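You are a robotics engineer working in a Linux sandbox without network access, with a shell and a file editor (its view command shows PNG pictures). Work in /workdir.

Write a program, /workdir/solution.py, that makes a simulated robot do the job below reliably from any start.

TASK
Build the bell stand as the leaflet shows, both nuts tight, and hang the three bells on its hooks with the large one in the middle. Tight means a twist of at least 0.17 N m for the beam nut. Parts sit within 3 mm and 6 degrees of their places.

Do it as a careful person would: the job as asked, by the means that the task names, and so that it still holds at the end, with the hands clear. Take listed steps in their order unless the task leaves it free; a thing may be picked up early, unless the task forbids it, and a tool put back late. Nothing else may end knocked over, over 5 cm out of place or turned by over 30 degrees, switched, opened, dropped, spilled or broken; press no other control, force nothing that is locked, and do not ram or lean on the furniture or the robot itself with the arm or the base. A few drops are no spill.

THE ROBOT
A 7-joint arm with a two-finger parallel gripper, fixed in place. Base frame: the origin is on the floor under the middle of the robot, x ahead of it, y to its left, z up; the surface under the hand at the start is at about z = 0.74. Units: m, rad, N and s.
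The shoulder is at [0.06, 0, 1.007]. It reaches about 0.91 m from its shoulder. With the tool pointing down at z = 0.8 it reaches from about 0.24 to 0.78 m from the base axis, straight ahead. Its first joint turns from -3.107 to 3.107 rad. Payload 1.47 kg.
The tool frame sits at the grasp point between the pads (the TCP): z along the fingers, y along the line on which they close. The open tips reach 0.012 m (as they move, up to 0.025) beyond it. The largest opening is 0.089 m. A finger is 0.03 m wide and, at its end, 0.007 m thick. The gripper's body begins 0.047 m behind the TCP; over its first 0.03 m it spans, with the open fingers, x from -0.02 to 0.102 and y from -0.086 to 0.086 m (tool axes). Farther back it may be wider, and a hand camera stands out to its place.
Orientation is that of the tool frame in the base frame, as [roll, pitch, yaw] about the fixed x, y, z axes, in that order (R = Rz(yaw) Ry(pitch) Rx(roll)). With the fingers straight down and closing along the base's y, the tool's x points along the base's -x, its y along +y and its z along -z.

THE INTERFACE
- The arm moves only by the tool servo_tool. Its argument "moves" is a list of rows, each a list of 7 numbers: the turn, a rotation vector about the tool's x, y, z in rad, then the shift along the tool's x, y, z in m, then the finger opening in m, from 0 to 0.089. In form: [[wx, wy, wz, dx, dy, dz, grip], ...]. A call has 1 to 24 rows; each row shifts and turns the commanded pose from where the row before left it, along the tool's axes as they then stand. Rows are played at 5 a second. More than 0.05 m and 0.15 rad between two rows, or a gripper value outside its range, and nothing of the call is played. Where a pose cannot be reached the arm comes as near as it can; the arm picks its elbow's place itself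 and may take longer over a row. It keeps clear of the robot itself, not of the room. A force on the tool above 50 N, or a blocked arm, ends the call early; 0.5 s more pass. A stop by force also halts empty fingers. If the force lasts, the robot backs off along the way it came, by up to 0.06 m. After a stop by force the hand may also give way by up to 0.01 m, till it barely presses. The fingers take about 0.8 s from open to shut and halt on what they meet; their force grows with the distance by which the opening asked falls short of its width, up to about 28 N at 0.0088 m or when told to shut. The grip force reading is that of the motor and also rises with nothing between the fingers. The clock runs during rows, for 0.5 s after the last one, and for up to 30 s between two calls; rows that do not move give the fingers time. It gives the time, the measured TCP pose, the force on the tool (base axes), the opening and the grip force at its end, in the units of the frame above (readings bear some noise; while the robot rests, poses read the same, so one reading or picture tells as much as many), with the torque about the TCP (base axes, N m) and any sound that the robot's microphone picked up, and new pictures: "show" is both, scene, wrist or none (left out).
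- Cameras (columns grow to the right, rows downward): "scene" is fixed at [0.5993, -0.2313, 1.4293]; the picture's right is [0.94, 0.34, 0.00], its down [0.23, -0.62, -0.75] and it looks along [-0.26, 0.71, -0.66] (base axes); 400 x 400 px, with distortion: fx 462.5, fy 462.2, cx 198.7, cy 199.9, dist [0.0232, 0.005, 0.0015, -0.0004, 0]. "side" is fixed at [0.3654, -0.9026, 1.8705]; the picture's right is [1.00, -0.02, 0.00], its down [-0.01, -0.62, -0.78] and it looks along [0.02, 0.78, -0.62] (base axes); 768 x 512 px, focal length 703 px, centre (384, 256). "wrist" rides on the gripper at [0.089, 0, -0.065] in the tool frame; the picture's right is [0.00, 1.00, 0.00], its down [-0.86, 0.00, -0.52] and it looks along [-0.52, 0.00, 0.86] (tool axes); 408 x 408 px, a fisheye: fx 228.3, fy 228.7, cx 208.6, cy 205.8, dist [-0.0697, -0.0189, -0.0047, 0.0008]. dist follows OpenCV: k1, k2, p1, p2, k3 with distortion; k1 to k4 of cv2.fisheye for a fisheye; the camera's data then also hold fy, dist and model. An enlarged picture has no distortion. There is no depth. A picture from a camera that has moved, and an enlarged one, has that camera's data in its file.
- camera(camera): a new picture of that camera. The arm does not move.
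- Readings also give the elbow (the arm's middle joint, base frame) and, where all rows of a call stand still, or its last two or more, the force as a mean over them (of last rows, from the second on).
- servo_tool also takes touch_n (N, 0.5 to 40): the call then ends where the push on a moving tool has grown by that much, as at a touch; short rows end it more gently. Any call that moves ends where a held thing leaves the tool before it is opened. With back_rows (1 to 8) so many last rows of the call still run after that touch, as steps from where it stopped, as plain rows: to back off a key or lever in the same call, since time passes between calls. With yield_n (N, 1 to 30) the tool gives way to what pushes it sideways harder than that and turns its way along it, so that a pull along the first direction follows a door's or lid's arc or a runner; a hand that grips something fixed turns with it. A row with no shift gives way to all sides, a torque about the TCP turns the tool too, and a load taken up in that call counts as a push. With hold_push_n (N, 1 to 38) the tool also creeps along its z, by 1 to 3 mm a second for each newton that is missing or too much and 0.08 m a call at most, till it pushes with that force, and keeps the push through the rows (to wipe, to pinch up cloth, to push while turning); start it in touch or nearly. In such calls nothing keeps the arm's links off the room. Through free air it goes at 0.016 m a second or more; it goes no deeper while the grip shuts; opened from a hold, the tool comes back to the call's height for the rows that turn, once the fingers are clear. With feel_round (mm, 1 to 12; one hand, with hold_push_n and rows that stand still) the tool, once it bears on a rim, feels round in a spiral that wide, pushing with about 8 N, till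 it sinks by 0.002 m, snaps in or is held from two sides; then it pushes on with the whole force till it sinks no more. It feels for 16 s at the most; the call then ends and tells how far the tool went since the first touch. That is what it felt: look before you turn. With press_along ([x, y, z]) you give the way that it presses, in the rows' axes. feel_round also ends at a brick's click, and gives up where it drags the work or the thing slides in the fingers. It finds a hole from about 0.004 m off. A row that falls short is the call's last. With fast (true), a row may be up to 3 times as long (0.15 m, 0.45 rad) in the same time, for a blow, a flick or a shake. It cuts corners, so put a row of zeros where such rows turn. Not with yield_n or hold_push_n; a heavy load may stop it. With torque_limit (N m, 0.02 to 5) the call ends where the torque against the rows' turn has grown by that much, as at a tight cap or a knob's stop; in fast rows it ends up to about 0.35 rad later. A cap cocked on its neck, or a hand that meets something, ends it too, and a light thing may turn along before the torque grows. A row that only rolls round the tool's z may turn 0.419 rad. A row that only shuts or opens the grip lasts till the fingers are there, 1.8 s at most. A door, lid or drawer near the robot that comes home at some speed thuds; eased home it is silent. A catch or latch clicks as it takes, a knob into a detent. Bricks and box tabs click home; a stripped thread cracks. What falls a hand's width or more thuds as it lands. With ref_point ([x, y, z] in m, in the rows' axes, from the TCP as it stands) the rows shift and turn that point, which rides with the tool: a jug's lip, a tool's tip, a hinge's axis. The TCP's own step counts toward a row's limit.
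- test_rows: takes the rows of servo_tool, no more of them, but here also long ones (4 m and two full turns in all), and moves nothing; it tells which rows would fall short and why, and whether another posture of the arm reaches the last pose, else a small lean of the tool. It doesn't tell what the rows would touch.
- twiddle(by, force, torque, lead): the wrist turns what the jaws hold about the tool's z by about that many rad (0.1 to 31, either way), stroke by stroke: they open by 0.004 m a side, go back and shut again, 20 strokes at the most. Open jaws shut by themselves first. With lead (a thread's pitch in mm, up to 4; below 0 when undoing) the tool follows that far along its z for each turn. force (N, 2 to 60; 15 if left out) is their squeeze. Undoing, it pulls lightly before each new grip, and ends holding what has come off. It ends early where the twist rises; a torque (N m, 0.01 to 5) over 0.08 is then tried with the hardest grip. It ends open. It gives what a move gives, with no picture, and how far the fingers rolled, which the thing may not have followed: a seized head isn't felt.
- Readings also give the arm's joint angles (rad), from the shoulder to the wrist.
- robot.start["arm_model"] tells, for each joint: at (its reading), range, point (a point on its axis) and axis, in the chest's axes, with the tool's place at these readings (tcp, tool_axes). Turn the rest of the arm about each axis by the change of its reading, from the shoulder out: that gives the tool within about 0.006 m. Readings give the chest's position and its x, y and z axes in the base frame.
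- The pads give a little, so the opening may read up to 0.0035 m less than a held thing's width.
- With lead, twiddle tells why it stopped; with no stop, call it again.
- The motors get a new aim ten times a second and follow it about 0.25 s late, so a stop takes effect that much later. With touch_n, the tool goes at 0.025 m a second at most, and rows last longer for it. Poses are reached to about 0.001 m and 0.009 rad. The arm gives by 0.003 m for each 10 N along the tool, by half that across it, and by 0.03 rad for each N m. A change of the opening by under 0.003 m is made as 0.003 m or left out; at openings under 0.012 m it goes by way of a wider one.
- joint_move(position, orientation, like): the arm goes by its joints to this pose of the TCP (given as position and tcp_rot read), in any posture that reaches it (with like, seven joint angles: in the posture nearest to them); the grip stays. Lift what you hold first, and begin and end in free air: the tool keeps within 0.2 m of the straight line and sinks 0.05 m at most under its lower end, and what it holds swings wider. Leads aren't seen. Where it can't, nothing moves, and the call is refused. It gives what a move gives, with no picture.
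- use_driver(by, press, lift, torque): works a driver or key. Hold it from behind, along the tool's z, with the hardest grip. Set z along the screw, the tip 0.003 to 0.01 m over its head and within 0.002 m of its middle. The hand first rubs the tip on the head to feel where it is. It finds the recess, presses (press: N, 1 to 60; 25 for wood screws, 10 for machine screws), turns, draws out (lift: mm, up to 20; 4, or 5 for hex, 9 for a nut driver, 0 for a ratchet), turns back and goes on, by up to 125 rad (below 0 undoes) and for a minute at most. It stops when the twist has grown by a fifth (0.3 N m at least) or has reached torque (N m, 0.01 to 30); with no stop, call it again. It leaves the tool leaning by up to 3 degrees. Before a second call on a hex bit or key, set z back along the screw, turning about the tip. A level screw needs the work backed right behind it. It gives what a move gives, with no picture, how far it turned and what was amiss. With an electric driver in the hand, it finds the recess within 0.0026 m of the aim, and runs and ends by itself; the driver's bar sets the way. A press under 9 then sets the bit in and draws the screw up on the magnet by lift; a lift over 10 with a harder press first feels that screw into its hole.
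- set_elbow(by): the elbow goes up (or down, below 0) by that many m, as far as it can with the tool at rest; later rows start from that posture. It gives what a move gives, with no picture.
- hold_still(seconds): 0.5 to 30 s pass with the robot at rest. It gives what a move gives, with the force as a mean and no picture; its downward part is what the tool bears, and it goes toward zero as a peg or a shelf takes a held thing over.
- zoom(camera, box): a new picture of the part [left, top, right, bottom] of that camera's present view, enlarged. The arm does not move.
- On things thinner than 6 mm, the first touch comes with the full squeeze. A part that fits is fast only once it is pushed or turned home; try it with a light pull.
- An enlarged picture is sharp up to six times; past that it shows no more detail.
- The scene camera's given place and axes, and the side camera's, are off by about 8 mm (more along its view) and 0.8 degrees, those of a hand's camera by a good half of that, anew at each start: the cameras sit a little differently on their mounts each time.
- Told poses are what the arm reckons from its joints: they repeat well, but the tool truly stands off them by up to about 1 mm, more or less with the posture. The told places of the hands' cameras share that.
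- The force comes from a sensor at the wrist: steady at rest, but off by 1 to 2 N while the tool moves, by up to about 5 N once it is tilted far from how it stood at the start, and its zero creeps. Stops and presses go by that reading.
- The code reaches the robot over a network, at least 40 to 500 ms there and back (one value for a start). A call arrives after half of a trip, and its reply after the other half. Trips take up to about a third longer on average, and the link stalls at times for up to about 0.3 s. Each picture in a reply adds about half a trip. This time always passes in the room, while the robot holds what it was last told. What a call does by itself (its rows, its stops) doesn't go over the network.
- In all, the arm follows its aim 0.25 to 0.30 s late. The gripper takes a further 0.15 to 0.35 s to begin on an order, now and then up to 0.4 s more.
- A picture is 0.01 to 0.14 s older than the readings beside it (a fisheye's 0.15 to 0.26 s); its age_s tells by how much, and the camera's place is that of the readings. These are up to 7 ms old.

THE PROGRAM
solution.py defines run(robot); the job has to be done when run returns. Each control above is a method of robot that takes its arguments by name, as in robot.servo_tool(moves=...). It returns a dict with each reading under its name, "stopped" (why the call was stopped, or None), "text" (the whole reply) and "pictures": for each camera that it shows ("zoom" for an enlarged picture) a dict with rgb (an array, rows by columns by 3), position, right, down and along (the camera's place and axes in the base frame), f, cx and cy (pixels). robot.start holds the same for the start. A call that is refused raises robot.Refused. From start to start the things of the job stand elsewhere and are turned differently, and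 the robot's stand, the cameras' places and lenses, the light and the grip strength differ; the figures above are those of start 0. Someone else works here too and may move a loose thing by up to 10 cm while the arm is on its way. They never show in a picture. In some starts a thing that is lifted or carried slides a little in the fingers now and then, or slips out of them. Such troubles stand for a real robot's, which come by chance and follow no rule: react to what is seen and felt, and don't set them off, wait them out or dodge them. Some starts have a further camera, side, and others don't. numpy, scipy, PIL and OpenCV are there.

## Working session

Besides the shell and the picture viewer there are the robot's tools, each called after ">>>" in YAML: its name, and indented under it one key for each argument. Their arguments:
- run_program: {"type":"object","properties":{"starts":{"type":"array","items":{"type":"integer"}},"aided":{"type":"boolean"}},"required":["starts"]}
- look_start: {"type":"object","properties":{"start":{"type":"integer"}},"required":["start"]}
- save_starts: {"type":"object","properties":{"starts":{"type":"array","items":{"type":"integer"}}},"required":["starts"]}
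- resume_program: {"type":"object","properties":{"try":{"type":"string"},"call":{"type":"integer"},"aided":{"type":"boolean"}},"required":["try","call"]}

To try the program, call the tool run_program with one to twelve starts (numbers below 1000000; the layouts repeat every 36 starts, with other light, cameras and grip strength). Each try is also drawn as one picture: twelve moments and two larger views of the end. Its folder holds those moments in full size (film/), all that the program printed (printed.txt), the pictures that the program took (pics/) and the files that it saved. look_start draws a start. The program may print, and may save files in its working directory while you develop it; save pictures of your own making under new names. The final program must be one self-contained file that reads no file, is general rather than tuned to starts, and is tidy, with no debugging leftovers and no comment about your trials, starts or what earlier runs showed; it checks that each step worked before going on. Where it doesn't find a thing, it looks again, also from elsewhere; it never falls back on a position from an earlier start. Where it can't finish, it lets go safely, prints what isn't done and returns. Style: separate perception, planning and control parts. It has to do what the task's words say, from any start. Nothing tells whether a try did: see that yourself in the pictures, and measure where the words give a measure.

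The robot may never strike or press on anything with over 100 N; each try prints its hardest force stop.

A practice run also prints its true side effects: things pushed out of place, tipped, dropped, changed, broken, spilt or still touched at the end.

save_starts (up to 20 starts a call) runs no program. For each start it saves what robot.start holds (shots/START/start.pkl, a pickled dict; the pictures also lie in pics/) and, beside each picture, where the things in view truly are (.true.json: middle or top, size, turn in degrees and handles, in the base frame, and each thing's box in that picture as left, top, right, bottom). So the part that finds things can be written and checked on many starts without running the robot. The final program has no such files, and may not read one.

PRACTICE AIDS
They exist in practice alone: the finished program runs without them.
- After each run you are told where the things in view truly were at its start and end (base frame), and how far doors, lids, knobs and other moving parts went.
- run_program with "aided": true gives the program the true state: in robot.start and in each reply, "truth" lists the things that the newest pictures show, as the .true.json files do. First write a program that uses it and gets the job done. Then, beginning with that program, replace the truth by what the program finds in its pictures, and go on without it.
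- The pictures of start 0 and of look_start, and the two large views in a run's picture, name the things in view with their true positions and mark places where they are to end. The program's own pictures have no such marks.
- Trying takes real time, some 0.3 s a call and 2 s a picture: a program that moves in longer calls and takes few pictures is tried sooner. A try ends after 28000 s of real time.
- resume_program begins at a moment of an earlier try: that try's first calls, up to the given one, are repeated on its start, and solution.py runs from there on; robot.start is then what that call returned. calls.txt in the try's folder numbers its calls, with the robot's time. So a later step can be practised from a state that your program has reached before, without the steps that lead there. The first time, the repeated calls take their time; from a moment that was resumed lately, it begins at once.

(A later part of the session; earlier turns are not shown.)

```bash
cd /workdir; cat src/10_head.py src/20_models.py
```

```text
"""Build the brass bell stand and hang its three bells.

The program has five parts:
  models      the shapes of the parts, the leaflet and the hand
  perception  finds the parts in the hand camera's pictures and calibrates that camera
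  planning    chooses grasps, places and paths that are in reach and clear
  control     moves the arm and the fingers
  job         the leaflet's steps, each checked before the next one begins

Poses are 4 x 4 matrices in the base frame. Units are m, rad and N unless marked as mm.
"""
import contextlib
import functools
import itertools
from collections import deque, namedtuple

import cv2
import numpy as np
from scipy.ndimage import maximum_filter1d
from scipy.optimize import least_squares
from scipy.spatial import ConvexHull, cKDTree
from scipy.spatial.transform import Rotation

MM = 1e-3
DEG = np.pi / 180
X, Y, Z = np.eye(3)


class Trouble(Exception):
    """A step did not work out; it may be tried again."""


class NoWay(Trouble):
    """The arm cannot get to a pose; nothing has moved."""


class NotFound(Trouble):
    """A whole search was in vain."""


def frame(rotation=None, origin=(0, 0, 0)):
    pose = np.eye(4)
    if rotation is not None:
        pose[:3, :3] = rotation
    pose[:3, 3] = origin
    return pose


def shift(offset):
    return frame(None, offset)


def spin(rotvec, about=(0, 0, 0)):
    """The turn by a rotation vector about a point."""
    rotation = Rotation.from_rotvec(rotvec).as_matrix()
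    return frame(rotation, about - rotation @ about)


def inverse(pose):
    return frame(pose[:3, :3].T, -pose[:3, :3].T @ pose[:3, 3])


def apply(pose, points):
    return np.asarray(points) @ pose[:3, :3].T + pose[:3, 3]


def unit(vector):
    return vector / np.linalg.norm(vector)


def heading(angle):
    return np.array([np.cos(angle), np.sin(angle), 0.0])


def azimuth(vector):
    return np.arctan2(vector[1], vector[0])


def wrap(angle):
    return (angle + np.pi) % (2 * np.pi) - np.pi


def angle_between(a, b):
    return np.arctan2(np.linalg.norm(np.cross(a, b)), a @ b)


def turn_between(a, b):
    """The rotation vector, in base axes, that turns pose a's axes into pose b's."""
    return Rotation.from_matrix(b[:3, :3] @ a[:3, :3].T).as_rotvec()


def tipped(pose, tip):
    """A pose turned about its origin till its z is so far from the vertical."""
    hinge = unit(np.cross(Z, pose[:3, 2]) + 1e-9 * X)
    return spin((tip - angle_between(Z, pose[:3, 2])) * hinge, pose[:3, 3]) @ pose


def near(a, b, distance, angle):
    return (np.linalg.norm(b[:3, 3] - a[:3, 3]) < distance
            and np.linalg.norm(turn_between(a, b)) < angle)


def blend(a, b, share):
    """The pose so far along the straight way from a to b."""
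    origin = a[:3, 3]
    return shift(share * (b[:3, 3] - origin)) @ spin(share * turn_between(a, b), origin) @ a


def straight_way(stops, pace, turn):
    """Poses on straight ways from stop to stop, no more than pace and turn apart."""
    yield stops[0]
    for a, b in zip(stops, stops[1:]):
        count = int(max(np.linalg.norm(b[:3, 3] - a[:3, 3]) / pace,
                        np.linalg.norm(turn_between(a, b)) / turn)) + 1
        for k in range(1, count + 1):
            yield blend(a, b, k / count)


def hand_pose(point, bearing, lean=0.0):
    """The tool at a point, fingers down, its x on a bearing, the fingers then leant toward that."""
    ahead = heading(bearing)
    return frame(np.column_stack([ahead, np.cross(-Z, ahead), -Z]), point) @ spin(lean * Y)
# ======================================================================================
# Models
# ======================================================================================

ROD_OFFSET, ROD_TOP, PLATE_TOP, BLOCK_TOP = 95 * MM, 146 * MM, 12 * MM, 24 * MM
PLATE_HALVES = np.array([118, 39]) * MM
PILLAR_HEIGHT, BEAM_HEIGHT = 104 * MM, 10 * MM
HOOK_SPACING = 55 * MM
THREAD, PITCH = 6.3 * MM, 1 * MM  # how far a nut runs down its rod, and how far in a turn
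RING_RADIUS, WIRE_RADIUS = 10.9 * MM, 2 * MM
RING_HEIGHT = {"small bell": 47.3 * MM, "large bell": 57.9 * MM}
BELLS = tuple(RING_HEIGHT)
KIT = {"base": 1, "pillar": 2, "beam": 1, "nut": 2, "small bell": 2, "large bell": 1}


def lathe(profile, x=0.0, sides=32):
    """Convex slices of a turned part with a (radius, height) profile."""
    a = np.linspace(0, 2 * np.pi, sides, endpoint=False)
    rings = [np.column_stack([x + r * np.cos(a), r * np.sin(a), np.full(sides, z)])
             for r, z in profile]
    return [np.vstack(pair) for pair in zip(rings, rings[1:])]


def slab(half_x, half_y, corner, bottom, top, x=0.0):
    """A flat bar with rounded corners."""
    a = np.linspace(0, np.pi / 2, 6)
    arc = np.column_stack([half_x - corner * (1 - np.cos(a)), half_y - corner * (1 - np.sin(a))])
    rim = np.vstack([arc * signs for signs in itertools.product((1, -1), repeat=2)]) + (x, 0)
    return [np.vstack([np.column_stack([rim, np.full(len(rim), z)]) for z in (bottom, top)])]


def wire(path, side, closed=False):
    """Round wire along a path that lies square to the direction side."""
    path = np.array(path, float)
    along = np.roll(path, -1, 0) - np.roll(path, 1, 0) if closed else np.gradient(path, axis=0)
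    a = np.linspace(0, 2 * np.pi, 14, endpoint=False)[:, None]
    rings = [p + WIRE_RADIUS / MM * (np.cos(a) * side + np.sin(a) * np.cross(unit(d), side))
             for p, d in zip(path, along)]
    return [np.vstack(pair) for pair in zip(rings, rings[1:] + (rings[:1] if closed else []))]


def ball(centre, radius, count=60):
    k = np.arange(count) + 0.5
    z, a = 1 - 2 * k / count, k * np.pi * (3 - 5 ** 0.5)
    r = np.sqrt(1 - z * z)
    return [centre + radius * np.column_stack([r * np.cos(a), r * np.sin(a), z])]


def crest(outline):
    """A piece of the beam's crest with an (x, z) outline."""
    return [np.array([(x, y, z) for x, z in outline for y in (-2.1, 2.1)])]


def base_pieces():
    """Of the plate only the top is modelled: its dark sides do not show against the table."""
    pieces = slab(*PLATE_HALVES / MM, 10, PLATE_TOP / MM - 0.2, PLATE_TOP / MM)
    pieces += lathe([(28, 12), (28, 13.5), (4, 20)])
    for x in (-ROD_OFFSET / MM, ROD_OFFSET / MM):
        pieces += slab(14, 14, 0.5, PLATE_TOP / MM, BLOCK_TOP / MM, x)
        pieces += lathe([(2.9, z) for z in np.linspace(24, 144.5, 5)] + [(1.8, 146)], x, 16)
    return pieces


def beam_pieces():
    pieces = [piece for x in (-73, 0, 73) for piece in slab(37, 8.9, 6.2, 0, 9.7, x)]
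    pieces += slab(80, 8.9, 0.1, 0, 9.7) + crest([(-7.2, 34.3), (7.2, 34.3), (0, 43.9)])
    a = np.linspace(0, np.pi, 13)
    for x, z, r in [(0, 21, 15), (22, 12.9, 11), (38, 12.5, 8.3), (49.7, 11.5, 6.7)]:
        for centre in {x, -x}:
            arc = list(zip(centre + r * np.cos(a), z + r * np.sin(a)))
            pieces += crest(arc + [(centre - r, 9.7), (centre + r, 9.7)])
    hook = [(-9, 6.5), (-23.2, 2.9), (-31, 2.8), (-35.7, 5.7), (-38.5, 7.9)]
    for x in (-HOOK_SPACING / MM, 0, HOOK_SPACING / MM):
        pieces += wire([(x, y, z) for y, z in hook], X) + ball(np.array([x, *hook[-1]]), 2.7)
    return pieces


def bell(profile, kind):
    a = np.linspace(0, 2 * np.pi, 24, endpoint=False)
    ring = RING_RADIUS * np.column_stack([np.cos(a), 0 * a, np.sin(a)]) + RING_HEIGHT[kind] * Z
    rests = [(0, 0, 180, 15), (106, 90, 360, 15), (105, 45, 360, 15), (105, -45, 360, 15),
             (100, 0, 360, 15)]
    leans = [(tip, 45, 360, 20) for tip in (20, 45, 80, 125)]
    return Shape(lathe(profile), rests, leans, wire(ring / MM, Y, closed=True))


def surface_points(pieces, spacing=3.5 * MM):
    """Evenly spread points on a set of convex pieces."""
    points = []
    for piece in pieces:
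        triangles = piece[ConvexHull(piece).simplices]
        steps = np.ceil(np.linalg.norm(np.ptp(triangles, axis=1), axis=1) / spacing).astype(int)
        for n in np.unique(steps):
            mix = np.array([(i, j, n - i - j) for i in range(n + 1) for j in range(n + 1 - i)]) / n
            points.append((mix @ triangles[steps == n]).reshape(-1, 3))
    points = np.vstack(points)
    outermost_first = points[np.argsort(-np.linalg.norm(points - points.mean(0), axis=1))]
    cells = np.round(outermost_first / spacing).astype(int)
    return outermost_first[np.unique(cells, axis=0, return_index=True)[1]]


class Shape:
    """A part as a union of convex pieces (in mm), with z up when it stands.

    rests lists the ways it can lie on a table: (tip angle about y, roll about its own z
    before that, the turn about the vertical after which it looks the same, search step);
    leans are those in which it needs a prop. The pieces of its head also show in front of its
    body. Flat upright sides mirror the dark table: those below the height skirt are left out
    of the pieces, and the rim of those that end at the height faint is not looked for.
    """

    def __init__(self, body, rests, leans=(), head=(), skirt=-1.0, faint=-1.0, points=None):
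        pieces = self.pieces = [*body, *head]
        self.vertices, self.skirt, self.faint = np.vstack(pieces) * MM, skirt, faint
        ends = np.cumsum([0] + [len(piece) for piece in pieces])
        self.spans, self.head_start = list(zip(ends, ends[1:])), ends[len(body)]
        self.points = surface_points([piece * MM for piece in pieces]) if points is None else points
        self.centre = (self.vertices.min(0) + self.vertices.max(0)) / 2
        self.radius = np.linalg.norm(self.vertices - self.centre, axis=1).max()
        self.turned, self.tips = rests[0][2] == 1, [rest[0] * DEG for rest in rests]
        self.rests, self.leans = (list(self.poses(ways)) for ways in (rests, leans))

    def poses(self, ways):
        for tip, roll, period, step in ways:
            pose = spin(tip * DEG * Y) @ spin(roll * DEG * Z)
            drop = apply(pose, self.vertices)[:, 2].min() if tip else 0.0
            pose = shift(-apply(pose, self.centre) * (1, 1, 0) - drop * Z) @ pose
            yield from (spin(a * DEG * Z) @ pose for a in range(0, period, step))


SHAPES = {
    "base": Shape(base_pieces(), [(0, 0, 180, 4)], skirt=PLATE_TOP + 0.1 * MM),
    "beam": Shape(beam_pieces(), [(0, 0, 360, 4), (90, -90, 360, 5), (138, 90, 360, 5)], faint=0.0),
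    "pillar": Shape(lathe([(13.5, 0), (13.5, 5), (9, 9), (9.5, 11), (6.8, 15), (10.4, 24),
                           (10.4, 54), (6.7, 84.5), (8.9, 90), (6.4, 93.3), (9.5, 99.6), (9.5, 104)]),
                    [(0, 0, 1, 1), (92.3, 0, 360, 8)],
                    [(14, 0, 360, 45), (28, 0, 360, 20), (50, 0, 360, 12), (72, 0, 360, 10)]),
    "nut": Shape(lathe([(9, 0), (9, 3), (12.5, 5.3), (12.3, 17), (8.9, 20.4), (4.3, 23.9)]),
                 [(0, 0, 1, 1), (92, 0, 360, 12), (123, 0, 360, 12), (57, 0, 360, 15)],
                 [(28, 0, 360, 30), (150, 0, 360, 30)],
                 lathe([(4.3, 23.9), (4.8, 28.3), (0.5, 34)])),
    "small bell": bell([(20, 0), (20, 3), (16, 6.5), (13.2, 26.3), (11.6, 31), (10.3, 32.8),
                        (5, 35.5)], "small bell"),
    "large bell": bell([(26, 0), (26, 3), (21.3, 8.5), (17.2, 34.1), (14.9, 41), (13, 43.2),
                        (6, 46.1)], "large bell"),
}


class Part:
    """One thing of the kit: loose, held, or in its seat on the stand."""

    def __init__(self, kind, pose, shape=None, members=None):
        self.kind, self.pose, self.shape = kind, pose, shape or SHAPES[kind]
        self.members = members or [self]
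        self.seat, self.tight = None, False
        self.examined = False  # whether its pose comes from several sides at once

    @property
    def centre(self):
        return apply(self.pose, self.shape.centre)

    @property
    def points(self):
        return apply(self.pose, self.shape.points)

    @property
    def tip(self):
        return angle_between(Z, self.pose[:3, 2])

    @property
    def upright(self):
        return self.tip < 20 * DEG

    @property
    def lies_plainly(self):
        """Whether it stands, or lies on its side in the usual way."""
        return min(abs(self.tip - tip) for tip in self.shape.tips[:2]) < 5 * DEG

    @property
    def bottom(self):
        """The height at which it rests."""
        return self.pose[2, 3] if self.tip < 2 * DEG else apply(self.pose, self.shape.vertices)[:, 2].min()


class Solid:
    """A convex body, as the planes of its faces."""

    def __init__(self, corners):
        planes = np.unique(ConvexHull(corners).equations.round(6), axis=0)
        self.normals, self.offsets = planes[:, :3], planes[:, 3]

    def distance(self, points):
        """A lower bound of each point's distance from the body."""
        return (points @ self.normals.T + self.offsets).max(-1)

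    def hides(self, eye, points):
        """Whether the body is in the line of sight from the eye to each point."""
        start, rate = self.normals @ eye + self.offsets, (points - eye) @ self.normals.T
        with np.errstate(divide="ignore", invalid="ignore"):
            crossing = -start / rate
        enter = np.where(rate < 0, crossing, 0).max(1).clip(0)
        leave = np.where(rate >= 0, crossing, 1).min(1).clip(None, 1)
        return enter < leave


LEAFLET_WIDTH, LEAFLET_DEPTH, LEAFLET_HEIGHT, LEAFLET_LEAN = 0.42, 0.193, 0.265, 0.14


def leaflet_solid(pose, margin=0.0):
    """The propped-up leaflet. Its frame is at the middle of its front edge, x toward the back."""
    side = [(-margin, 0), (LEAFLET_LEAN - margin, LEAFLET_HEIGHT + margin),
            (LEAFLET_DEPTH + margin, LEAFLET_HEIGHT + margin), (LEAFLET_DEPTH + margin, 0)]
    half = LEAFLET_WIDTH / 2 + margin
    return Solid(apply(pose, [(x, y, z) for x, z in side for y in (-half, half)]))


OPEN = 0.089


def fingertip(opening):
    """How far the fingers reach beyond the TCP; their links swing as they close."""
    return np.sqrt(0.055 ** 2 - (0.0355 - (OPEN - opening) / 2) ** 2) - 0.030


def hand_boxes(opening):
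    """Boxes round the hand in the tool frame, as (box, low or high corner, axis)."""
    tip, y = fingertip(opening) / MM, opening / 2 / MM
    finger = [[(-15, y, tip - 37), (15, y + 7, tip)],
              [(-15, y + 2, tip - 37), (15, y + 12.5, tip - 10)],
              [(-16, y + 3, tip - 50), (16, y + 22, tip - 32)],
              [(-16, y + 3, tip - 68), (16, y + 36, tip - 46)],
              [(-8, 30, -88), (8, min(y + 50, 87), tip - 55)]]
    other = [[(x0, -y1, z0), (x1, -y0, z1)] for (x0, y0, z0), (x1, y1, z1) in finger]
    body = [[(-25, -52, -85), (25, 52, -47)], [(-38, -52, -155), (38, 52, -85)],
            [(-56, -18, -120), (-30, 18, -68)]]
    camera = [[(30, -7, -125), (75, 7, -80)], [(64, -18, -98), (112, 18, -50)]]
    return np.array(finger + other + body + camera) * MM


def box_corners(boxes):
    return np.stack([boxes[:, pick, (0, 1, 2)] for pick in itertools.product((0, 1), repeat=3)], 1)


@functools.lru_cache(None)
def hand_points(opening):
    """Points over the hand, with the corners of the fingertips first."""
    corners = box_corners(hand_boxes(opening))
    return np.vstack([corners[0], corners[5], *corners, surface_points(corners, 15 * MM)])


Seat = namedtuple("Seat", "name kind x")
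STEPS = [[Seat("first pillar", "pillar", -ROD_OFFSET), Seat("second pillar", "pillar", ROD_OFFSET)],
         [Seat("beam", "beam", 0.0)],
         [Seat("first nut", "nut", -ROD_OFFSET), Seat("second nut", "nut", ROD_OFFSET)],
         [Seat("large bell", "large bell", 0.0), Seat("first small bell", "small bell", -HOOK_SPACING),
          Seat("second small bell", "small bell", HOOK_SPACING)]]
SEAT_HEIGHT = {"pillar": BLOCK_TOP, "beam": BLOCK_TOP + PILLAR_HEIGHT,
               "nut": BLOCK_TOP + PILLAR_HEIGHT + BEAM_HEIGHT}
RING_PATH = np.array([(0, -88, 8), (0, -37, 8), (0, -27, 3), (0, -27, -3.5)]) * MM  # beam's frame


class Scene:
    """What is known of the table and of the things on it and in the hand."""

    def __init__(self):
        self.table = 0.74
        self.leaflet = self.wall = None  # their poses
        self.ground = None  # a Solid over that part of the table where things have stood
        self.parts = []
        self.held = self.grip = None  # the part in the hand, and its pose in the tool frame
        self.last_seen = {}  # for a kind, where one of it was when it went missing

    def first(self, kind):
        return next((part for part in self.parts if part.kind == kind), None)

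    def in_seat(self, seat):
        return next((part for part in self.parts if part.seat == seat), None)

    def stand(self):
        return [part for part in self.parts if part.seat or part.kind == "base"]

    def loose(self):
        return [part for part in self.parts if part not in self.stand() and part is not self.held]

    def besides(self, part):
        return [other for other in self.parts if other not in part.members]

    def missing(self):
        return [kind for kind in KIT if sum(part.kind == kind for part in self.parts) < KIT[kind]]

    def lose(self, part):
        """Strike a part off the list of those whose places are known."""
        self.parts.remove(part)
        self.last_seen[part.kind] = part.centre

    def open_seats(self):
        """The empty seats of the first step that is not done."""
        steps = ([seat for seat in step if not self.in_seat(seat)] for step in STEPS)
        return next((seats for seats in steps if seats), [])

    def slack_nuts(self):
        return [part for part in self.stand() if part.kind == "nut" and not part.tight]

    def undone(self):
        return ([f"tightening the {nut.seat.name}" for nut in self.slack_nuts()]
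                + [f"the {seat.name}" for seat in itertools.chain(*STEPS) if not self.in_seat(seat)])

    def whole_stand(self):
        """The base and all that is built on it, as one part."""
        base, members = self.first("base"), self.stand()
        placed = [(inverse(base.pose) @ part.pose, part.shape) for part in members]
        pieces = [apply(pose, piece * MM) / MM for pose, shape in placed for piece in shape.pieces]
        points = np.vstack([apply(pose, shape.points) for pose, shape in placed])
        shape = Shape(pieces, [(0, 0, 360, 3)], skirt=base.shape.skirt, faint=SEAT_HEIGHT["beam"],
                      points=points)
        return Part("base", base.pose, shape, members)

    def move_base(self, pose):
        """Set the base's pose; what is built on it goes along."""
        change = pose @ inverse(self.first("base").pose)
        for part in self.stand():
            part.pose = change @ part.pose

    def mark_ground(self):
        corners = [(x, y * LEAFLET_WIDTH / 2, 0) for x in (0, LEAFLET_DEPTH) for y in (-1, 1)]
        points = np.vstack([apply(self.leaflet, corners)] + [part.points for part in self.parts])
        self.ground = Solid(np.vstack([points * (1, 1, 0), points * (1, 1, 0) + 2 * Z]))

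    def off_plate(self, points):
        """How far points are outside the base plate's rim, seen from above."""
        return (np.abs(apply(inverse(self.first("base").pose), points)[:, :2]) - PLATE_HALVES).max(1)

    def by_plate(self, part):
        return self.off_plate(part.points).min() < 0.01

    def landing_spots(self, kind, middle, radius):
        """The points round a place on which a thing may have come to rest."""
        steps = np.arange(-radius, radius, 4 * MM)
        spots = np.array([(x, y, self.table) for x in steps for y in steps if np.hypot(x, y) < radius])
        spots += middle * (1, 1, 0)
        spots = spots[leaflet_solid(self.leaflet).distance(spots + 0.01 * Z) > 0]
        if kind != "base":
            spots[:, 2] += PLATE_TOP * np.clip(0.5 - self.off_plate(spots) / 0.02, 0, 1)
        if kind == "nut" and self.first("beam") in self.stand():
            ledge = [(x, 0, BEAM_HEIGHT) for x in np.arange(-110, 110, 3) * MM if abs(x) > 0.06]
            spots = np.vstack([spots, apply(self.first("beam").pose, ledge)])
        return spots

    def settled(self, part):
        """A part's pose, set level and onto the table or the plate where it is nearly so."""
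        level = Part(part.kind, tipped(part.pose, 0) if part.tip < 2.5 * DEG else part.pose, part.shape)
        gap = min((floor - level.bottom for floor in (self.table, self.table + PLATE_TOP)), key=abs)
        return shift(gap * Z) @ level.pose if abs(gap) < 3 * MM else level.pose

    def is_seated(self, pose, seat):
        """Whether a part at a pose is in a seat; a nut may still be high on its thread."""
        misses = apply(pose - self.seat_pose(seat), np.outer([0.5, 1.5], SHAPES[seat.kind].centre * Z))
        if seat.kind == "nut":
            misses[:, 2] -= np.clip(misses[:, 2], 0, THREAD)
        return np.linalg.norm(misses, axis=1).max() < (6 if seat.kind in BELLS else 3.5) * MM

    def seat_pose(self, seat):
        """A part's pose in a seat, but for any turn about its own z."""
        if seat.kind in BELLS:
            ring = RING_PATH[-1] + seat.x * X
            return self.first("beam").pose @ shift(ring - RING_HEIGHT[seat.kind] * Z)
        return self.first("base").pose @ shift([seat.x, 0, SEAT_HEIGHT[seat.kind]])

    def way_in(self, seat):
        """The offsets from a seat through which its part comes in, from free air on."""
        if seat.kind in BELLS:
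            return (RING_PATH - RING_PATH[-1]) @ self.first("beam").pose[:3, :3].T
        return np.outer([ROD_TOP - SEAT_HEIGHT[seat.kind] + 22 * MM, 0], Z)
```

```bash
cd /workdir; sed -n 1,400p src/30_perception.py
```

```text
# ======================================================================================
# Perception
# ======================================================================================

WIDE_FOCAL, WIDE_SIZE, WIDE_CENTRE = 228.0, (640, 480), np.array([320.0, 280.0])

Match = namedtuple("Match", "view points pixels normals weights offsets backed tolerance")
Prior = namedtuple("Prior", "pose sigmas axes pivot")


def picture_pose(picture):
    axes = np.column_stack([picture["right"], picture["down"], picture["along"]])
    return frame(Rotation.from_matrix(axes).as_matrix(), picture["position"])


class HandCamera:
    """The fisheye on the hand: its told mount and what calibration adds to that."""

    def __init__(self, start):
        self.lens = start["pictures"]["wrist"]
        axes = Rotation.from_matrix(np.array(start["arm_model"]["tool_axes"]).T).as_matrix()
        self.told_mount = inverse(frame(axes, start["position"])) @ picture_pose(self.lens)
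        self.error = np.zeros(6)  # shift and turn
        self.tint = None
        grid = np.stack(np.meshgrid(*map(np.arange, WIDE_SIZE)), -1)
        self.wide_map = self.raw_pixels((grid - WIDE_CENTRE) / WIDE_FOCAL).astype(np.float32)
        size = np.array(self.lens["rgb"].shape[1::-1])
        self.wide_valid = (((self.wide_map > 2) & (self.wide_map < size - 3)).all(-1)
                           & (np.linalg.norm(self.wide_map - size / 2, axis=-1) < 0.51 * size[0]))

    @property
    def mount(self):
        return self.told_mount @ shift(self.error[:3]) @ spin(self.error[3:6])

    def raw_pixels(self, slopes):
        """Where lines of sight (x / z, y / z) fall in the fisheye's own picture."""
        lens = self.lens
        radius = np.linalg.norm(slopes, axis=-1, keepdims=True) + 1e-9
        theta = np.arctan(radius)
        bent = theta * (1 + sum(k * theta ** (2 * i + 2) for i, k in enumerate(lens["dist"])))
        return slopes / radius * bent * (lens["f"], lens["fy"]) + (lens["cx"] - .5, lens["cy"] - .5)

    def zoom_box(self, tool, points):
        """The box of the fisheye's picture that holds the points, or None if they are outside."""
        local = apply(inverse(tool @ self.mount), points)
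        local = local[local[:, 2] > 0.45 * np.linalg.norm(local, axis=1)]
        if not len(local):
            return None
        pixels = self.raw_pixels(local[:, :2] / local[:, 2:])
        middle, half = (pixels.min(0) + pixels.max(0)) / 2, np.ptp(pixels, axis=0) / 2
        half = np.maximum(half + 4, 28)
        size = self.lens["rgb"].shape[1::-1]
        low, high = np.clip(middle - half, 8, size), np.clip(middle + half, 0, np.array(size) - 8)
        return [int(v) for v in (*low, *high)] if (high - low > 15).all() else None


class View:
    """One picture of the hand camera, without distortion, with a map of how brassy it is."""

    def __init__(self, picture, camera, opening):
        self.camera, self.opening = camera, opening
        self.tool = picture_pose(picture) @ inverse(camera.told_mount)
        rgb = np.asarray(picture["rgb"], np.float32)
        if picture.get("model") == "fisheye":
            rgb = cv2.remap(rgb, camera.wide_map, None, cv2.INTER_LINEAR)
            self.focal, self.centre, valid = WIDE_FOCAL, WIDE_CENTRE, camera.wide_valid
        else:
            rgb = cv2.GaussianBlur(rgb, (0, 0), 0.8)
            self.focal = picture["f"]
            self.centre = np.array([picture["cx"], picture["cy"]]) - 0.5
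            valid = np.ones(rgb.shape[:2], bool)
        self.size, self.valid = np.array(rgb.shape[1::-1]), valid
        self.free = valid & ~self.cover(self.behind_hand, 3 * MM)
        light = rgb.mean(2)
        usable = self.free if self.free.mean() > 0.05 else valid
        self.light = light / max(np.percentile(light[usable], 30), 10)
        yellow = (rgb[..., 1] - rgb[..., 2]) / (rgb[..., 1] + rgb[..., 2] + 20)
        self.tint = np.median(yellow[usable & (self.light < 1.1)])
        self.yellow = yellow - (self.tint if camera.tint is None else camera.tint)
        brass = np.maximum(np.clip((self.yellow - 0.03) / 0.08, 0, 1),
                           0.8 * np.clip((self.light - 1.8) / 0.6, 0, 1))
        self.image = np.dstack([rgb, brass]).astype(np.float32)
        self.glaring = (light > 200) | (self.light > 2.6)

    @property
    def pose(self):
        return self.tool @ self.camera.mount

    def project(self, points):
        """Pixels and depths of points."""
        local = apply(inverse(self.pose), points)
        depth = local[..., 2]
        return self.focal * local[..., :2] / np.maximum(depth, 5 * MM)[..., None] + self.centre, depth

    def rays(self, pixels):
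        slopes = (np.asarray(pixels) - self.centre) / self.focal
        return np.concatenate([slopes, np.ones_like(slopes[..., :1])], -1) @ self.pose[:3, :3].T

    def hit(self, pixel, height):
        """Where a pixel's line of sight meets a level plane, 3 m away at most."""
        eye, ray = self.pose[:3, 3], self.rays(pixel)
        return eye + ray * min((height - eye[2]) / min(ray[2], -1e-3), 3)

    def sample(self, image, pixels, outside=0):
        """An image's values at the nearest pixels."""
        cells = np.round(pixels).astype(int)
        inside = ((cells >= 0) & (cells < self.size)).all(-1)
        cells = np.clip(cells, 0, self.size - 1)
        return np.where(inside, image[cells[..., 1], cells[..., 0]], outside)

    def behind_hand(self, points, margin=0.0):
        """Whether the fingers or the palm hide each point."""
        eye = self.camera.mount[:3, 3]
        way = apply(inverse(self.tool), points) - eye
        way[np.abs(way) < 1e-9] = 1e-9
        boxes = hand_boxes(self.opening)[:-2] + margin * np.array([[-1], [1]])
        crossing = (boxes - eye) / way[:, None, None]
        enter, leave = crossing.min(2).max(2), crossing.max(2).min(2)
        return ((enter < leave) & (enter < 1) & (leave > 0)).any(1)

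    def cover(self, hides, *args):
        """The mask of the pixels where hides(points) holds for points far away."""
        grid = np.stack(np.meshgrid(*(np.arange(2, n + 2, 5) for n in self.size)), -1)
        hidden = hides(self.pose[:3, 3] + 2 * self.rays(grid.reshape(-1, 2)), *args)
        hidden = hidden.reshape(grid.shape[:2]).astype(np.float32)
        return cv2.resize(hidden, tuple(int(n) for n in self.size)) > 0.2


def paint(canvas, pixels, spans, values=None):
    """Fill the convex pieces of a projected shape."""
    fixed = np.round(np.clip(pixels, -4000, 4000) * 16).astype(np.int32)
    for k, (a, b) in enumerate(spans):
        value = 1 if values is None else float(values[k])
        cv2.fillConvexPoly(canvas, cv2.convexHull(fixed[a:b]), value, shift=4)
    return canvas


class Scenery:
    """What else shows in a view: the depth of other parts, the hand and the leaflet."""

    def __init__(self, view, scene, parts=None):
        self.view, self.scene, self.leaflet = view, scene, leaflet_solid(scene.leaflet, 2 * MM)
        self.parts = list(scene.parts) if parts is None else parts
        self.depth = np.full(view.size[::-1], 9.0, np.float32)
        for part in self.parts:
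            pixels, depth = view.project(apply(part.pose, part.shape.vertices))
            pieces = [(depth[a:b].mean(), (a, b)) for a, b in part.shape.spans if depth[a:b].min() > 0.01]
            if not pieces or (pixels.max(0) < 0).any() or (pixels.min(0) > view.size).any():
                continue
            depths, spans = zip(*sorted(pieces, reverse=True))
            self.depth = np.minimum(self.depth, paint(np.full_like(self.depth, 9), pixels, spans, depths))
        self.depth = cv2.erode(self.depth, np.ones((5, 5)))

    def test(self, points):
        """For each point, whether it is in sight, and whether something bright is behind it."""
        view = self.view
        pixels, depth = view.project(points)
        other = view.sample(self.depth, pixels, 9)
        seen = view.sample(view.valid, pixels, False) & (depth > 0.02) & (other > depth + 0.02)
        seen &= ((pixels > 3) & (pixels < view.size - 4)).all(1) & ~view.behind_hand(points, 0.7 * MM)
        eye = view.pose[:3, 3]
        seen &= ~self.leaflet.hides(eye, points)
        return seen, (other < 8) | self.off_table(eye + 10 * (points - eye))

    def off_table(self, points):
        """Whether the line of sight to each far point ends on the leaflet or the wall."""
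        eye, wall = self.view.pose[:3, 3], inverse(self.scene.wall)[0]
        way = points - eye
        ground = eye + way * ((self.scene.table - eye[2]) / np.minimum(way[:, 2:], -1e-3))
        return self.leaflet.hides(eye, points) | (ground @ wall[:3] + wall[3] > -3 * MM)

    def open_ground(self):
        """The mask of the pixels that show neither the hand, the leaflet, the wall nor a known part."""
        behind = cv2.dilate(self.view.cover(self.off_table).astype(np.uint8), np.ones((5, 5)))
        return self.view.free & (self.depth > 8) & (behind == 0)


def outline(view, shape, pose):
    """Points on a shape's outline in a view.

    Returns them in its own frame and as pixels, their normals, and which lie over its own body.
    """
    pixels, depth = view.project(apply(pose, shape.vertices))
    low = np.maximum(pixels.min(0), 0) - 4
    extent = np.minimum(pixels.max(0), view.size) + 4 - low
    spans = [(a, b) for a, b in shape.spans if depth[a:b].min() > 0.01]
    if (extent < 9).any() or not spans:
        return np.zeros((0, 3)), np.zeros((0, 2)), np.zeros((0, 2)), np.zeros(0, bool)
    mask = paint(np.zeros((2 * extent[::-1] + 1).astype(int), np.uint8), 2 * (pixels - low), spans,
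                 [1 + (a >= shape.head_start) for a, _ in spans])
    spacing = np.clip(extent.max() / 70, 1.5, 4)
    starts, ends, shares = [], [], []
    for a, b in spans:
        hull = a + cv2.convexHull(pixels[a:b].astype(np.float32), returnPoints=False)[:, 0]
        after = np.roll(hull, -1)
        lengths = np.linalg.norm(pixels[after] - pixels[hull], axis=1)
        run = np.concatenate([[0], np.cumsum(lengths)])
        at = np.arange(spacing / 2, run[-1], spacing)
        k = np.searchsorted(run, at) - 1
        starts.append(hull[k])
        ends.append(after[k])
        shares.append((at - run[k]) / lengths[k])
    i, j, share = map(np.concatenate, (starts, ends, shares))
    along = pixels[j] - pixels[i]
    spots = pixels[i] + share[:, None] * along
    normals = along[:, ::-1] * (1, -1) / np.linalg.norm(along, axis=1, keepdims=True)
    keep = ((spots > 0) & (spots < view.size - 1)).all(1)
    in_front = (i >= shape.head_start) & (depth[i] < view.project(apply(pose, shape.centre))[1] - 8 * MM)
    for out in (0.9, 2.5):
        cells = np.clip(np.round(2 * (spots + out * normals - low)), 0, np.array(mask.shape[::-1]) - 1)
        beyond = mask[cells[:, 1].astype(int), cells[:, 0].astype(int)]
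        keep &= beyond <= in_front
    share = share * depth[i] / (share * depth[i] + (1 - share) * depth[j])
    points = shape.vertices[i] + share[:, None] * (shape.vertices[j] - shape.vertices[i])
    return points[keep], spots[keep], normals[keep], beyond[keep] > 0


def match_edges(scenery, shape, pose, reach):
    """Look for the brass edge within reach pixels of each visible outline point."""
    view = scenery.view
    points, pixels, normals, inner = outline(view, shape, pose)
    seen, backed = scenery.test(apply(pose, points))
    seen &= (np.abs(points[:, 2] - shape.faint) > 1 * MM) | (pose[2, 2] < 0.7)
    points, pixels, normals, backed = (a[seen] for a in (points, pixels, normals, backed | inner))
    if not len(points):
        return Match(view, points, pixels, normals, np.zeros(0), np.zeros(0), backed, 0.0)
    below, depth = view.project(apply(pose, points - 5 * MM * Z))
    backed |= (points[:, 2] < shape.skirt) & (((below - pixels) * normals).sum(1) > 0.7)
    steps = np.arange(-np.ceil(reach) - 3, np.ceil(reach) + 3.01, 0.5)
    probes = (pixels[:, None] + steps[:, None] * normals[:, None]).astype(np.float32)
    values = cv2.remap(view.image, probes, None, cv2.INTER_LINEAR, borderMode=cv2.BORDER_REPLICATE)
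    change = values[:, 8:-4, :3] - values[:, 4:-8, :3]
    contrast = np.sqrt((change ** 2).mean(2) + 4 * (change[..., 1] - change[..., 2]) ** 2)
    leaving = np.clip(values[:, :-12, 3] - values[:, 12:, 3], 0, 1)
    leaving[backed] = 0.5
    peak = np.zeros(contrast.shape, bool)
    peak[:, 1:-1] = (contrast[:, 1:-1] >= contrast[:, :-2]) & (contrast[:, 1:-1] > contrast[:, 2:])
    strength = peak * contrast / (contrast + 15) * (0.05 + leaving)
    steps = steps[6:-6]
    best = (strength * np.exp(-0.5 * (steps / (0.7 * reach)) ** 2)).argmax(1).clip(1, len(steps) - 2)
    rows = np.arange(len(best))
    before, at, after = (contrast[rows, best + k] for k in (-1, 0, 1))
    bend = np.minimum(before - 2 * at + after, -1e-6)
    offsets = steps[best] + 0.5 * np.clip(0.5 * (before - after) / bend, -1, 1)
    return Match(view, points, pixels + offsets[:, None] * normals, normals,
                 strength[rows, best], offsets, backed, np.maximum(0.4 * MM * view.focal / depth, 1.3))


def displaced(prior, change):
    """The prior's pose, shifted and turned about its pivot along its axes."""
    return shift(prior.axes @ change[:3]) @ spin(prior.axes @ change[3:], prior.pivot) @ prior.pose


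def resting_prior(shape, pose, slide=15 * MM, height=0.5 * MM):
    """A part on a level surface slides and turns freely; one on its side also rolls."""
    centre = apply(pose, shape.centre)
    if pose[2, 2] > 0.9:
        turn = 1e-4 if shape.turned else 0.3
        return Prior(pose, np.array([slide, slide, height, 0.002, 0.002, turn]), np.eye(3), centre)
    along = unit(pose[:3, 2] * (1, 1, 0))
    axes = np.column_stack([along, np.cross(Z, along), Z])
    roll, pitch = (1e-4, 0.01) if shape.turned else (0.2, 0.04)
    return Prior(pose, np.array([slide, slide, height + 0.3 * MM, roll, pitch, 0.3]), axes, centre)


def held_priors(pose, tool):
    """A held part stays between the pads, but can slide along them and swing about the grip."""
    pads, sigmas = apply(tool, 0.01 * Z), np.array([5 * MM, 0.4 * MM, 5 * MM, 0.02, 0.15, 0.03])
    slides = [shift((aside * tool[:3, 0] - sag * Z) * MM) for sag in (0, 9, 18) for aside in (0, -9, 9)]
    swings = [spin(swing * tool[:3, 1], pads) for swing in (0.3, -0.3, 0.6, -0.6)]
    return [Prior(change @ pose, sigmas, tool[:3, :3], pads) for change in slides + swings]


def seated_priors(part, seat):
    """A part on a rod has little play, but a nut may be at any height; a bell swings on its hook."""
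    if part.kind in BELLS:
        sigmas = np.array([0.5 * MM, 3 * MM, 0.7 * MM, 0.08, 0.08, 0.2])
        return [Prior(part.pose, sigmas, seat[:3, :3], apply(seat, (RING_HEIGHT[part.kind] + 9 * MM) * Z))]
    rise, turn = 3 * MM if part.kind == "nut" else 1 * MM, 1e-4 if part.shape.turned else 0.01
    sigmas = np.array([1 * MM, 1 * MM, rise, 0.005, 0.005, turn])
    poses = [part.pose] + [shift(k * THREAD * Z) @ seat for k in (0, 1) if part.kind == "nut"]
    return [Prior(pose, sigmas, np.eye(3), apply(pose, part.shape.centre)) for pose in poses]


def fit_pose(sceneries, shape, prior, search):
    """Fit a shape's outline to the edges in some views, from up to search metres off.

    Returns the pose and the last edge matches.
    """
    change, pose = np.zeros(6), prior.pose
    scales = [s.view.focal / max(s.view.project(apply(pose, shape.centre))[1], 0.05) for s in sceneries]
    for stage in (1, 0.7, 0.5, 0.3, 0.2, 0.1, 0, 0):
        reaches = [np.clip(stage * search * scale, 3, 45) for scale in scales]
        matches = [match_edges(s, shape, pose, reach) for s, reach in zip(sceneries, reaches)]
        for _ in range(3):
            normal, pull = np.diag(prior.sigmas ** -2.0), change * prior.sigmas ** -2.0
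            for match, reach in zip(matches, reaches):
                view, points = match.view, apply(pose, match.points)
                pixels, depth = view.project(points)
                miss = ((pixels - match.pixels) * match.normals).sum(1)
                slope = np.column_stack([view.focal * match.normals,
                                         -((pixels - view.centre) * match.normals).sum(1)])
                slope = slope / depth[:, None] @ view.pose[:3, :3].T
                lever = points - prior.pivot - prior.axes @ change[:3]
                jacobian = np.hstack([slope @ prior.axes, np.cross(lever, slope) @ prior.axes])
                spread = reach / 3
                weights = 0.3 * match.weights / (spread ** 2 + miss ** 2)
                normal += jacobian.T @ (jacobian * weights[:, None])
                pull += jacobian.T @ (weights * miss)
            change = change - np.linalg.solve(normal, pull)
            pose = displaced(prior, change)
    return pose, matches


def fit_ring(sceneries, shape, prior):
    """Fit a bell that is nearly at its prior's pose, but may be turned any way about its axis."""
    fits = [fit_pose(sceneries, shape, prior._replace(pose=prior.pose @ spin(turn * DEG * Z)), 3 * MM)
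            for turn in range(0, 180, 20)]
    return max(fits, key=lambda fit: support(fit[1])[0])


def support(matches):
    """The share of an outline that has an edge where it should, and how many points tell so."""
    agree = total = 0.0
    for match in matches:
        trust = np.where(match.backed, 0.3, 1.0)
        agree += trust @ ((np.abs(match.offsets) < match.tolerance) & (match.weights > 0.08))
        total += trust.sum()
    return agree / max(total, 1.0), total


def brass_share(scenery, shape, pose):
    """How much of a shape is in sight, and how much of that looks like brass."""
    points = apply(pose, shape.points)
    seen = scenery.test(points)[0]
    if not seen.any():
        return 0.0, 0.0
    view = scenery.view
    brass = cv2.dilate(view.image[..., 3], np.ones((3, 3)))
    return seen.mean(), (view.sample(brass, view.project(points[seen])[0]) > 0.35).mean()


def brass_patches(scenery):
    """Brass on the dark table that no known part explains, as (point, radius), largest first."""
    view, table = scenery.view, scenery.scene.table
    ground = scenery.open_ground & (cv2.erode(scenery.depth, np.ones((5, 5))) > 8)
    yellow = (view.yellow > 0.085) & ground
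    brass = cv2.morphologyEx((yellow | (view.glaring & ground)).astype(np.uint8),
                             cv2.MORPH_CLOSE, np.ones((5, 5)))
    count, labels, stats, centres = cv2.connectedComponentsWithStats(brass)
    patches = []
    for k in range(1, count):
        point = view.hit(centres[k], table + 0.02)
        metres = view.project(point)[1] / view.focal
        area = stats[k, cv2.CC_STAT_AREA] * metres ** 2
        if area < 150 * MM ** 2 or np.linalg.norm(point[:2]) > 1.05 or metres > 2.3 * MM:
            continue
        patch = (labels == k).astype(np.uint8)
        rim = (cv2.dilate(patch, np.ones((9, 9))) > cv2.dilate(patch, np.ones((5, 5)))) & ground
        if rim.any() and (view.light[rim] < 1.6).mean() > 0.5:
            radius = np.linalg.norm(np.argwhere(patch)[:, ::-1] - centres[k], axis=1).max() * metres
            if radius < 0.3 and view.light[patch > 0].max() > 1.8 and yellow[patch > 0].mean() > 0.1:
                patches.append((area, point, radius))
    return [patch[1:] for patch in sorted(patches, key=lambda patch: -patch[0])]


def guess_poses(scenery, point, kinds, each=3):
    """For each kind, the resting poses whose silhouettes best cover the brass round a point."""
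    view, table = scenery.view, scenery.scene.table
    pixel, depth = view.project(point)
    scale = min(1.0, depth / view.focal / (0.9 * MM))
    ground = scenery.open_ground.astype(np.float32)
    brass = view.image[..., 3] * ground * ((view.yellow > 0.03) | view.glaring)
    ground, brass = (cv2.resize(image.astype(np.float32), None, fx=scale, fy=scale,
                                interpolation=cv2.INTER_AREA) for image in (ground, brass))
    count, labels = cv2.connectedComponents((cv2.dilate(brass, np.ones((3, 3))) > 0.5).astype(np.uint8))
    if count < 2:
        return []
    cells = np.argwhere(labels)
    nearness = np.exp(-((cells[:, ::-1] - pixel * scale) ** 2).sum(1) / (2 * 15 ** 2))
    brass = brass * (labels == np.bincount(labels[labels > 0], nearness + 1e-9).argmax())
    area, pad = brass.sum(), 40
    ground, brass = (np.pad(image, pad) for image in (ground, brass))
    guesses = []
    for kind in kinds:
        shape, scored = SHAPES[kind], []
        for rest in shape.rests:
            height = apply(rest, shape.points.mean(0))
            middle = view.hit(pixel, table + height[2])
            pose = shift(middle - height) @ rest
            pixels = view.project(apply(pose, shape.vertices))[0] * scale
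            low = pixels.min(0) - 1
            size = (pixels.max(0) + 2 - low).astype(int)[::-1]
            if (size >= brass.shape).any():
                continue
            mask = paint(np.zeros(size, np.float32), pixels - low, shape.spans)
            if not 0.15 * area < mask.sum() < 2.5 * area:
                continue
            covered, visible = (cv2.matchTemplate(image, mask, cv2.TM_CCORR) for image in (brass, ground))
```

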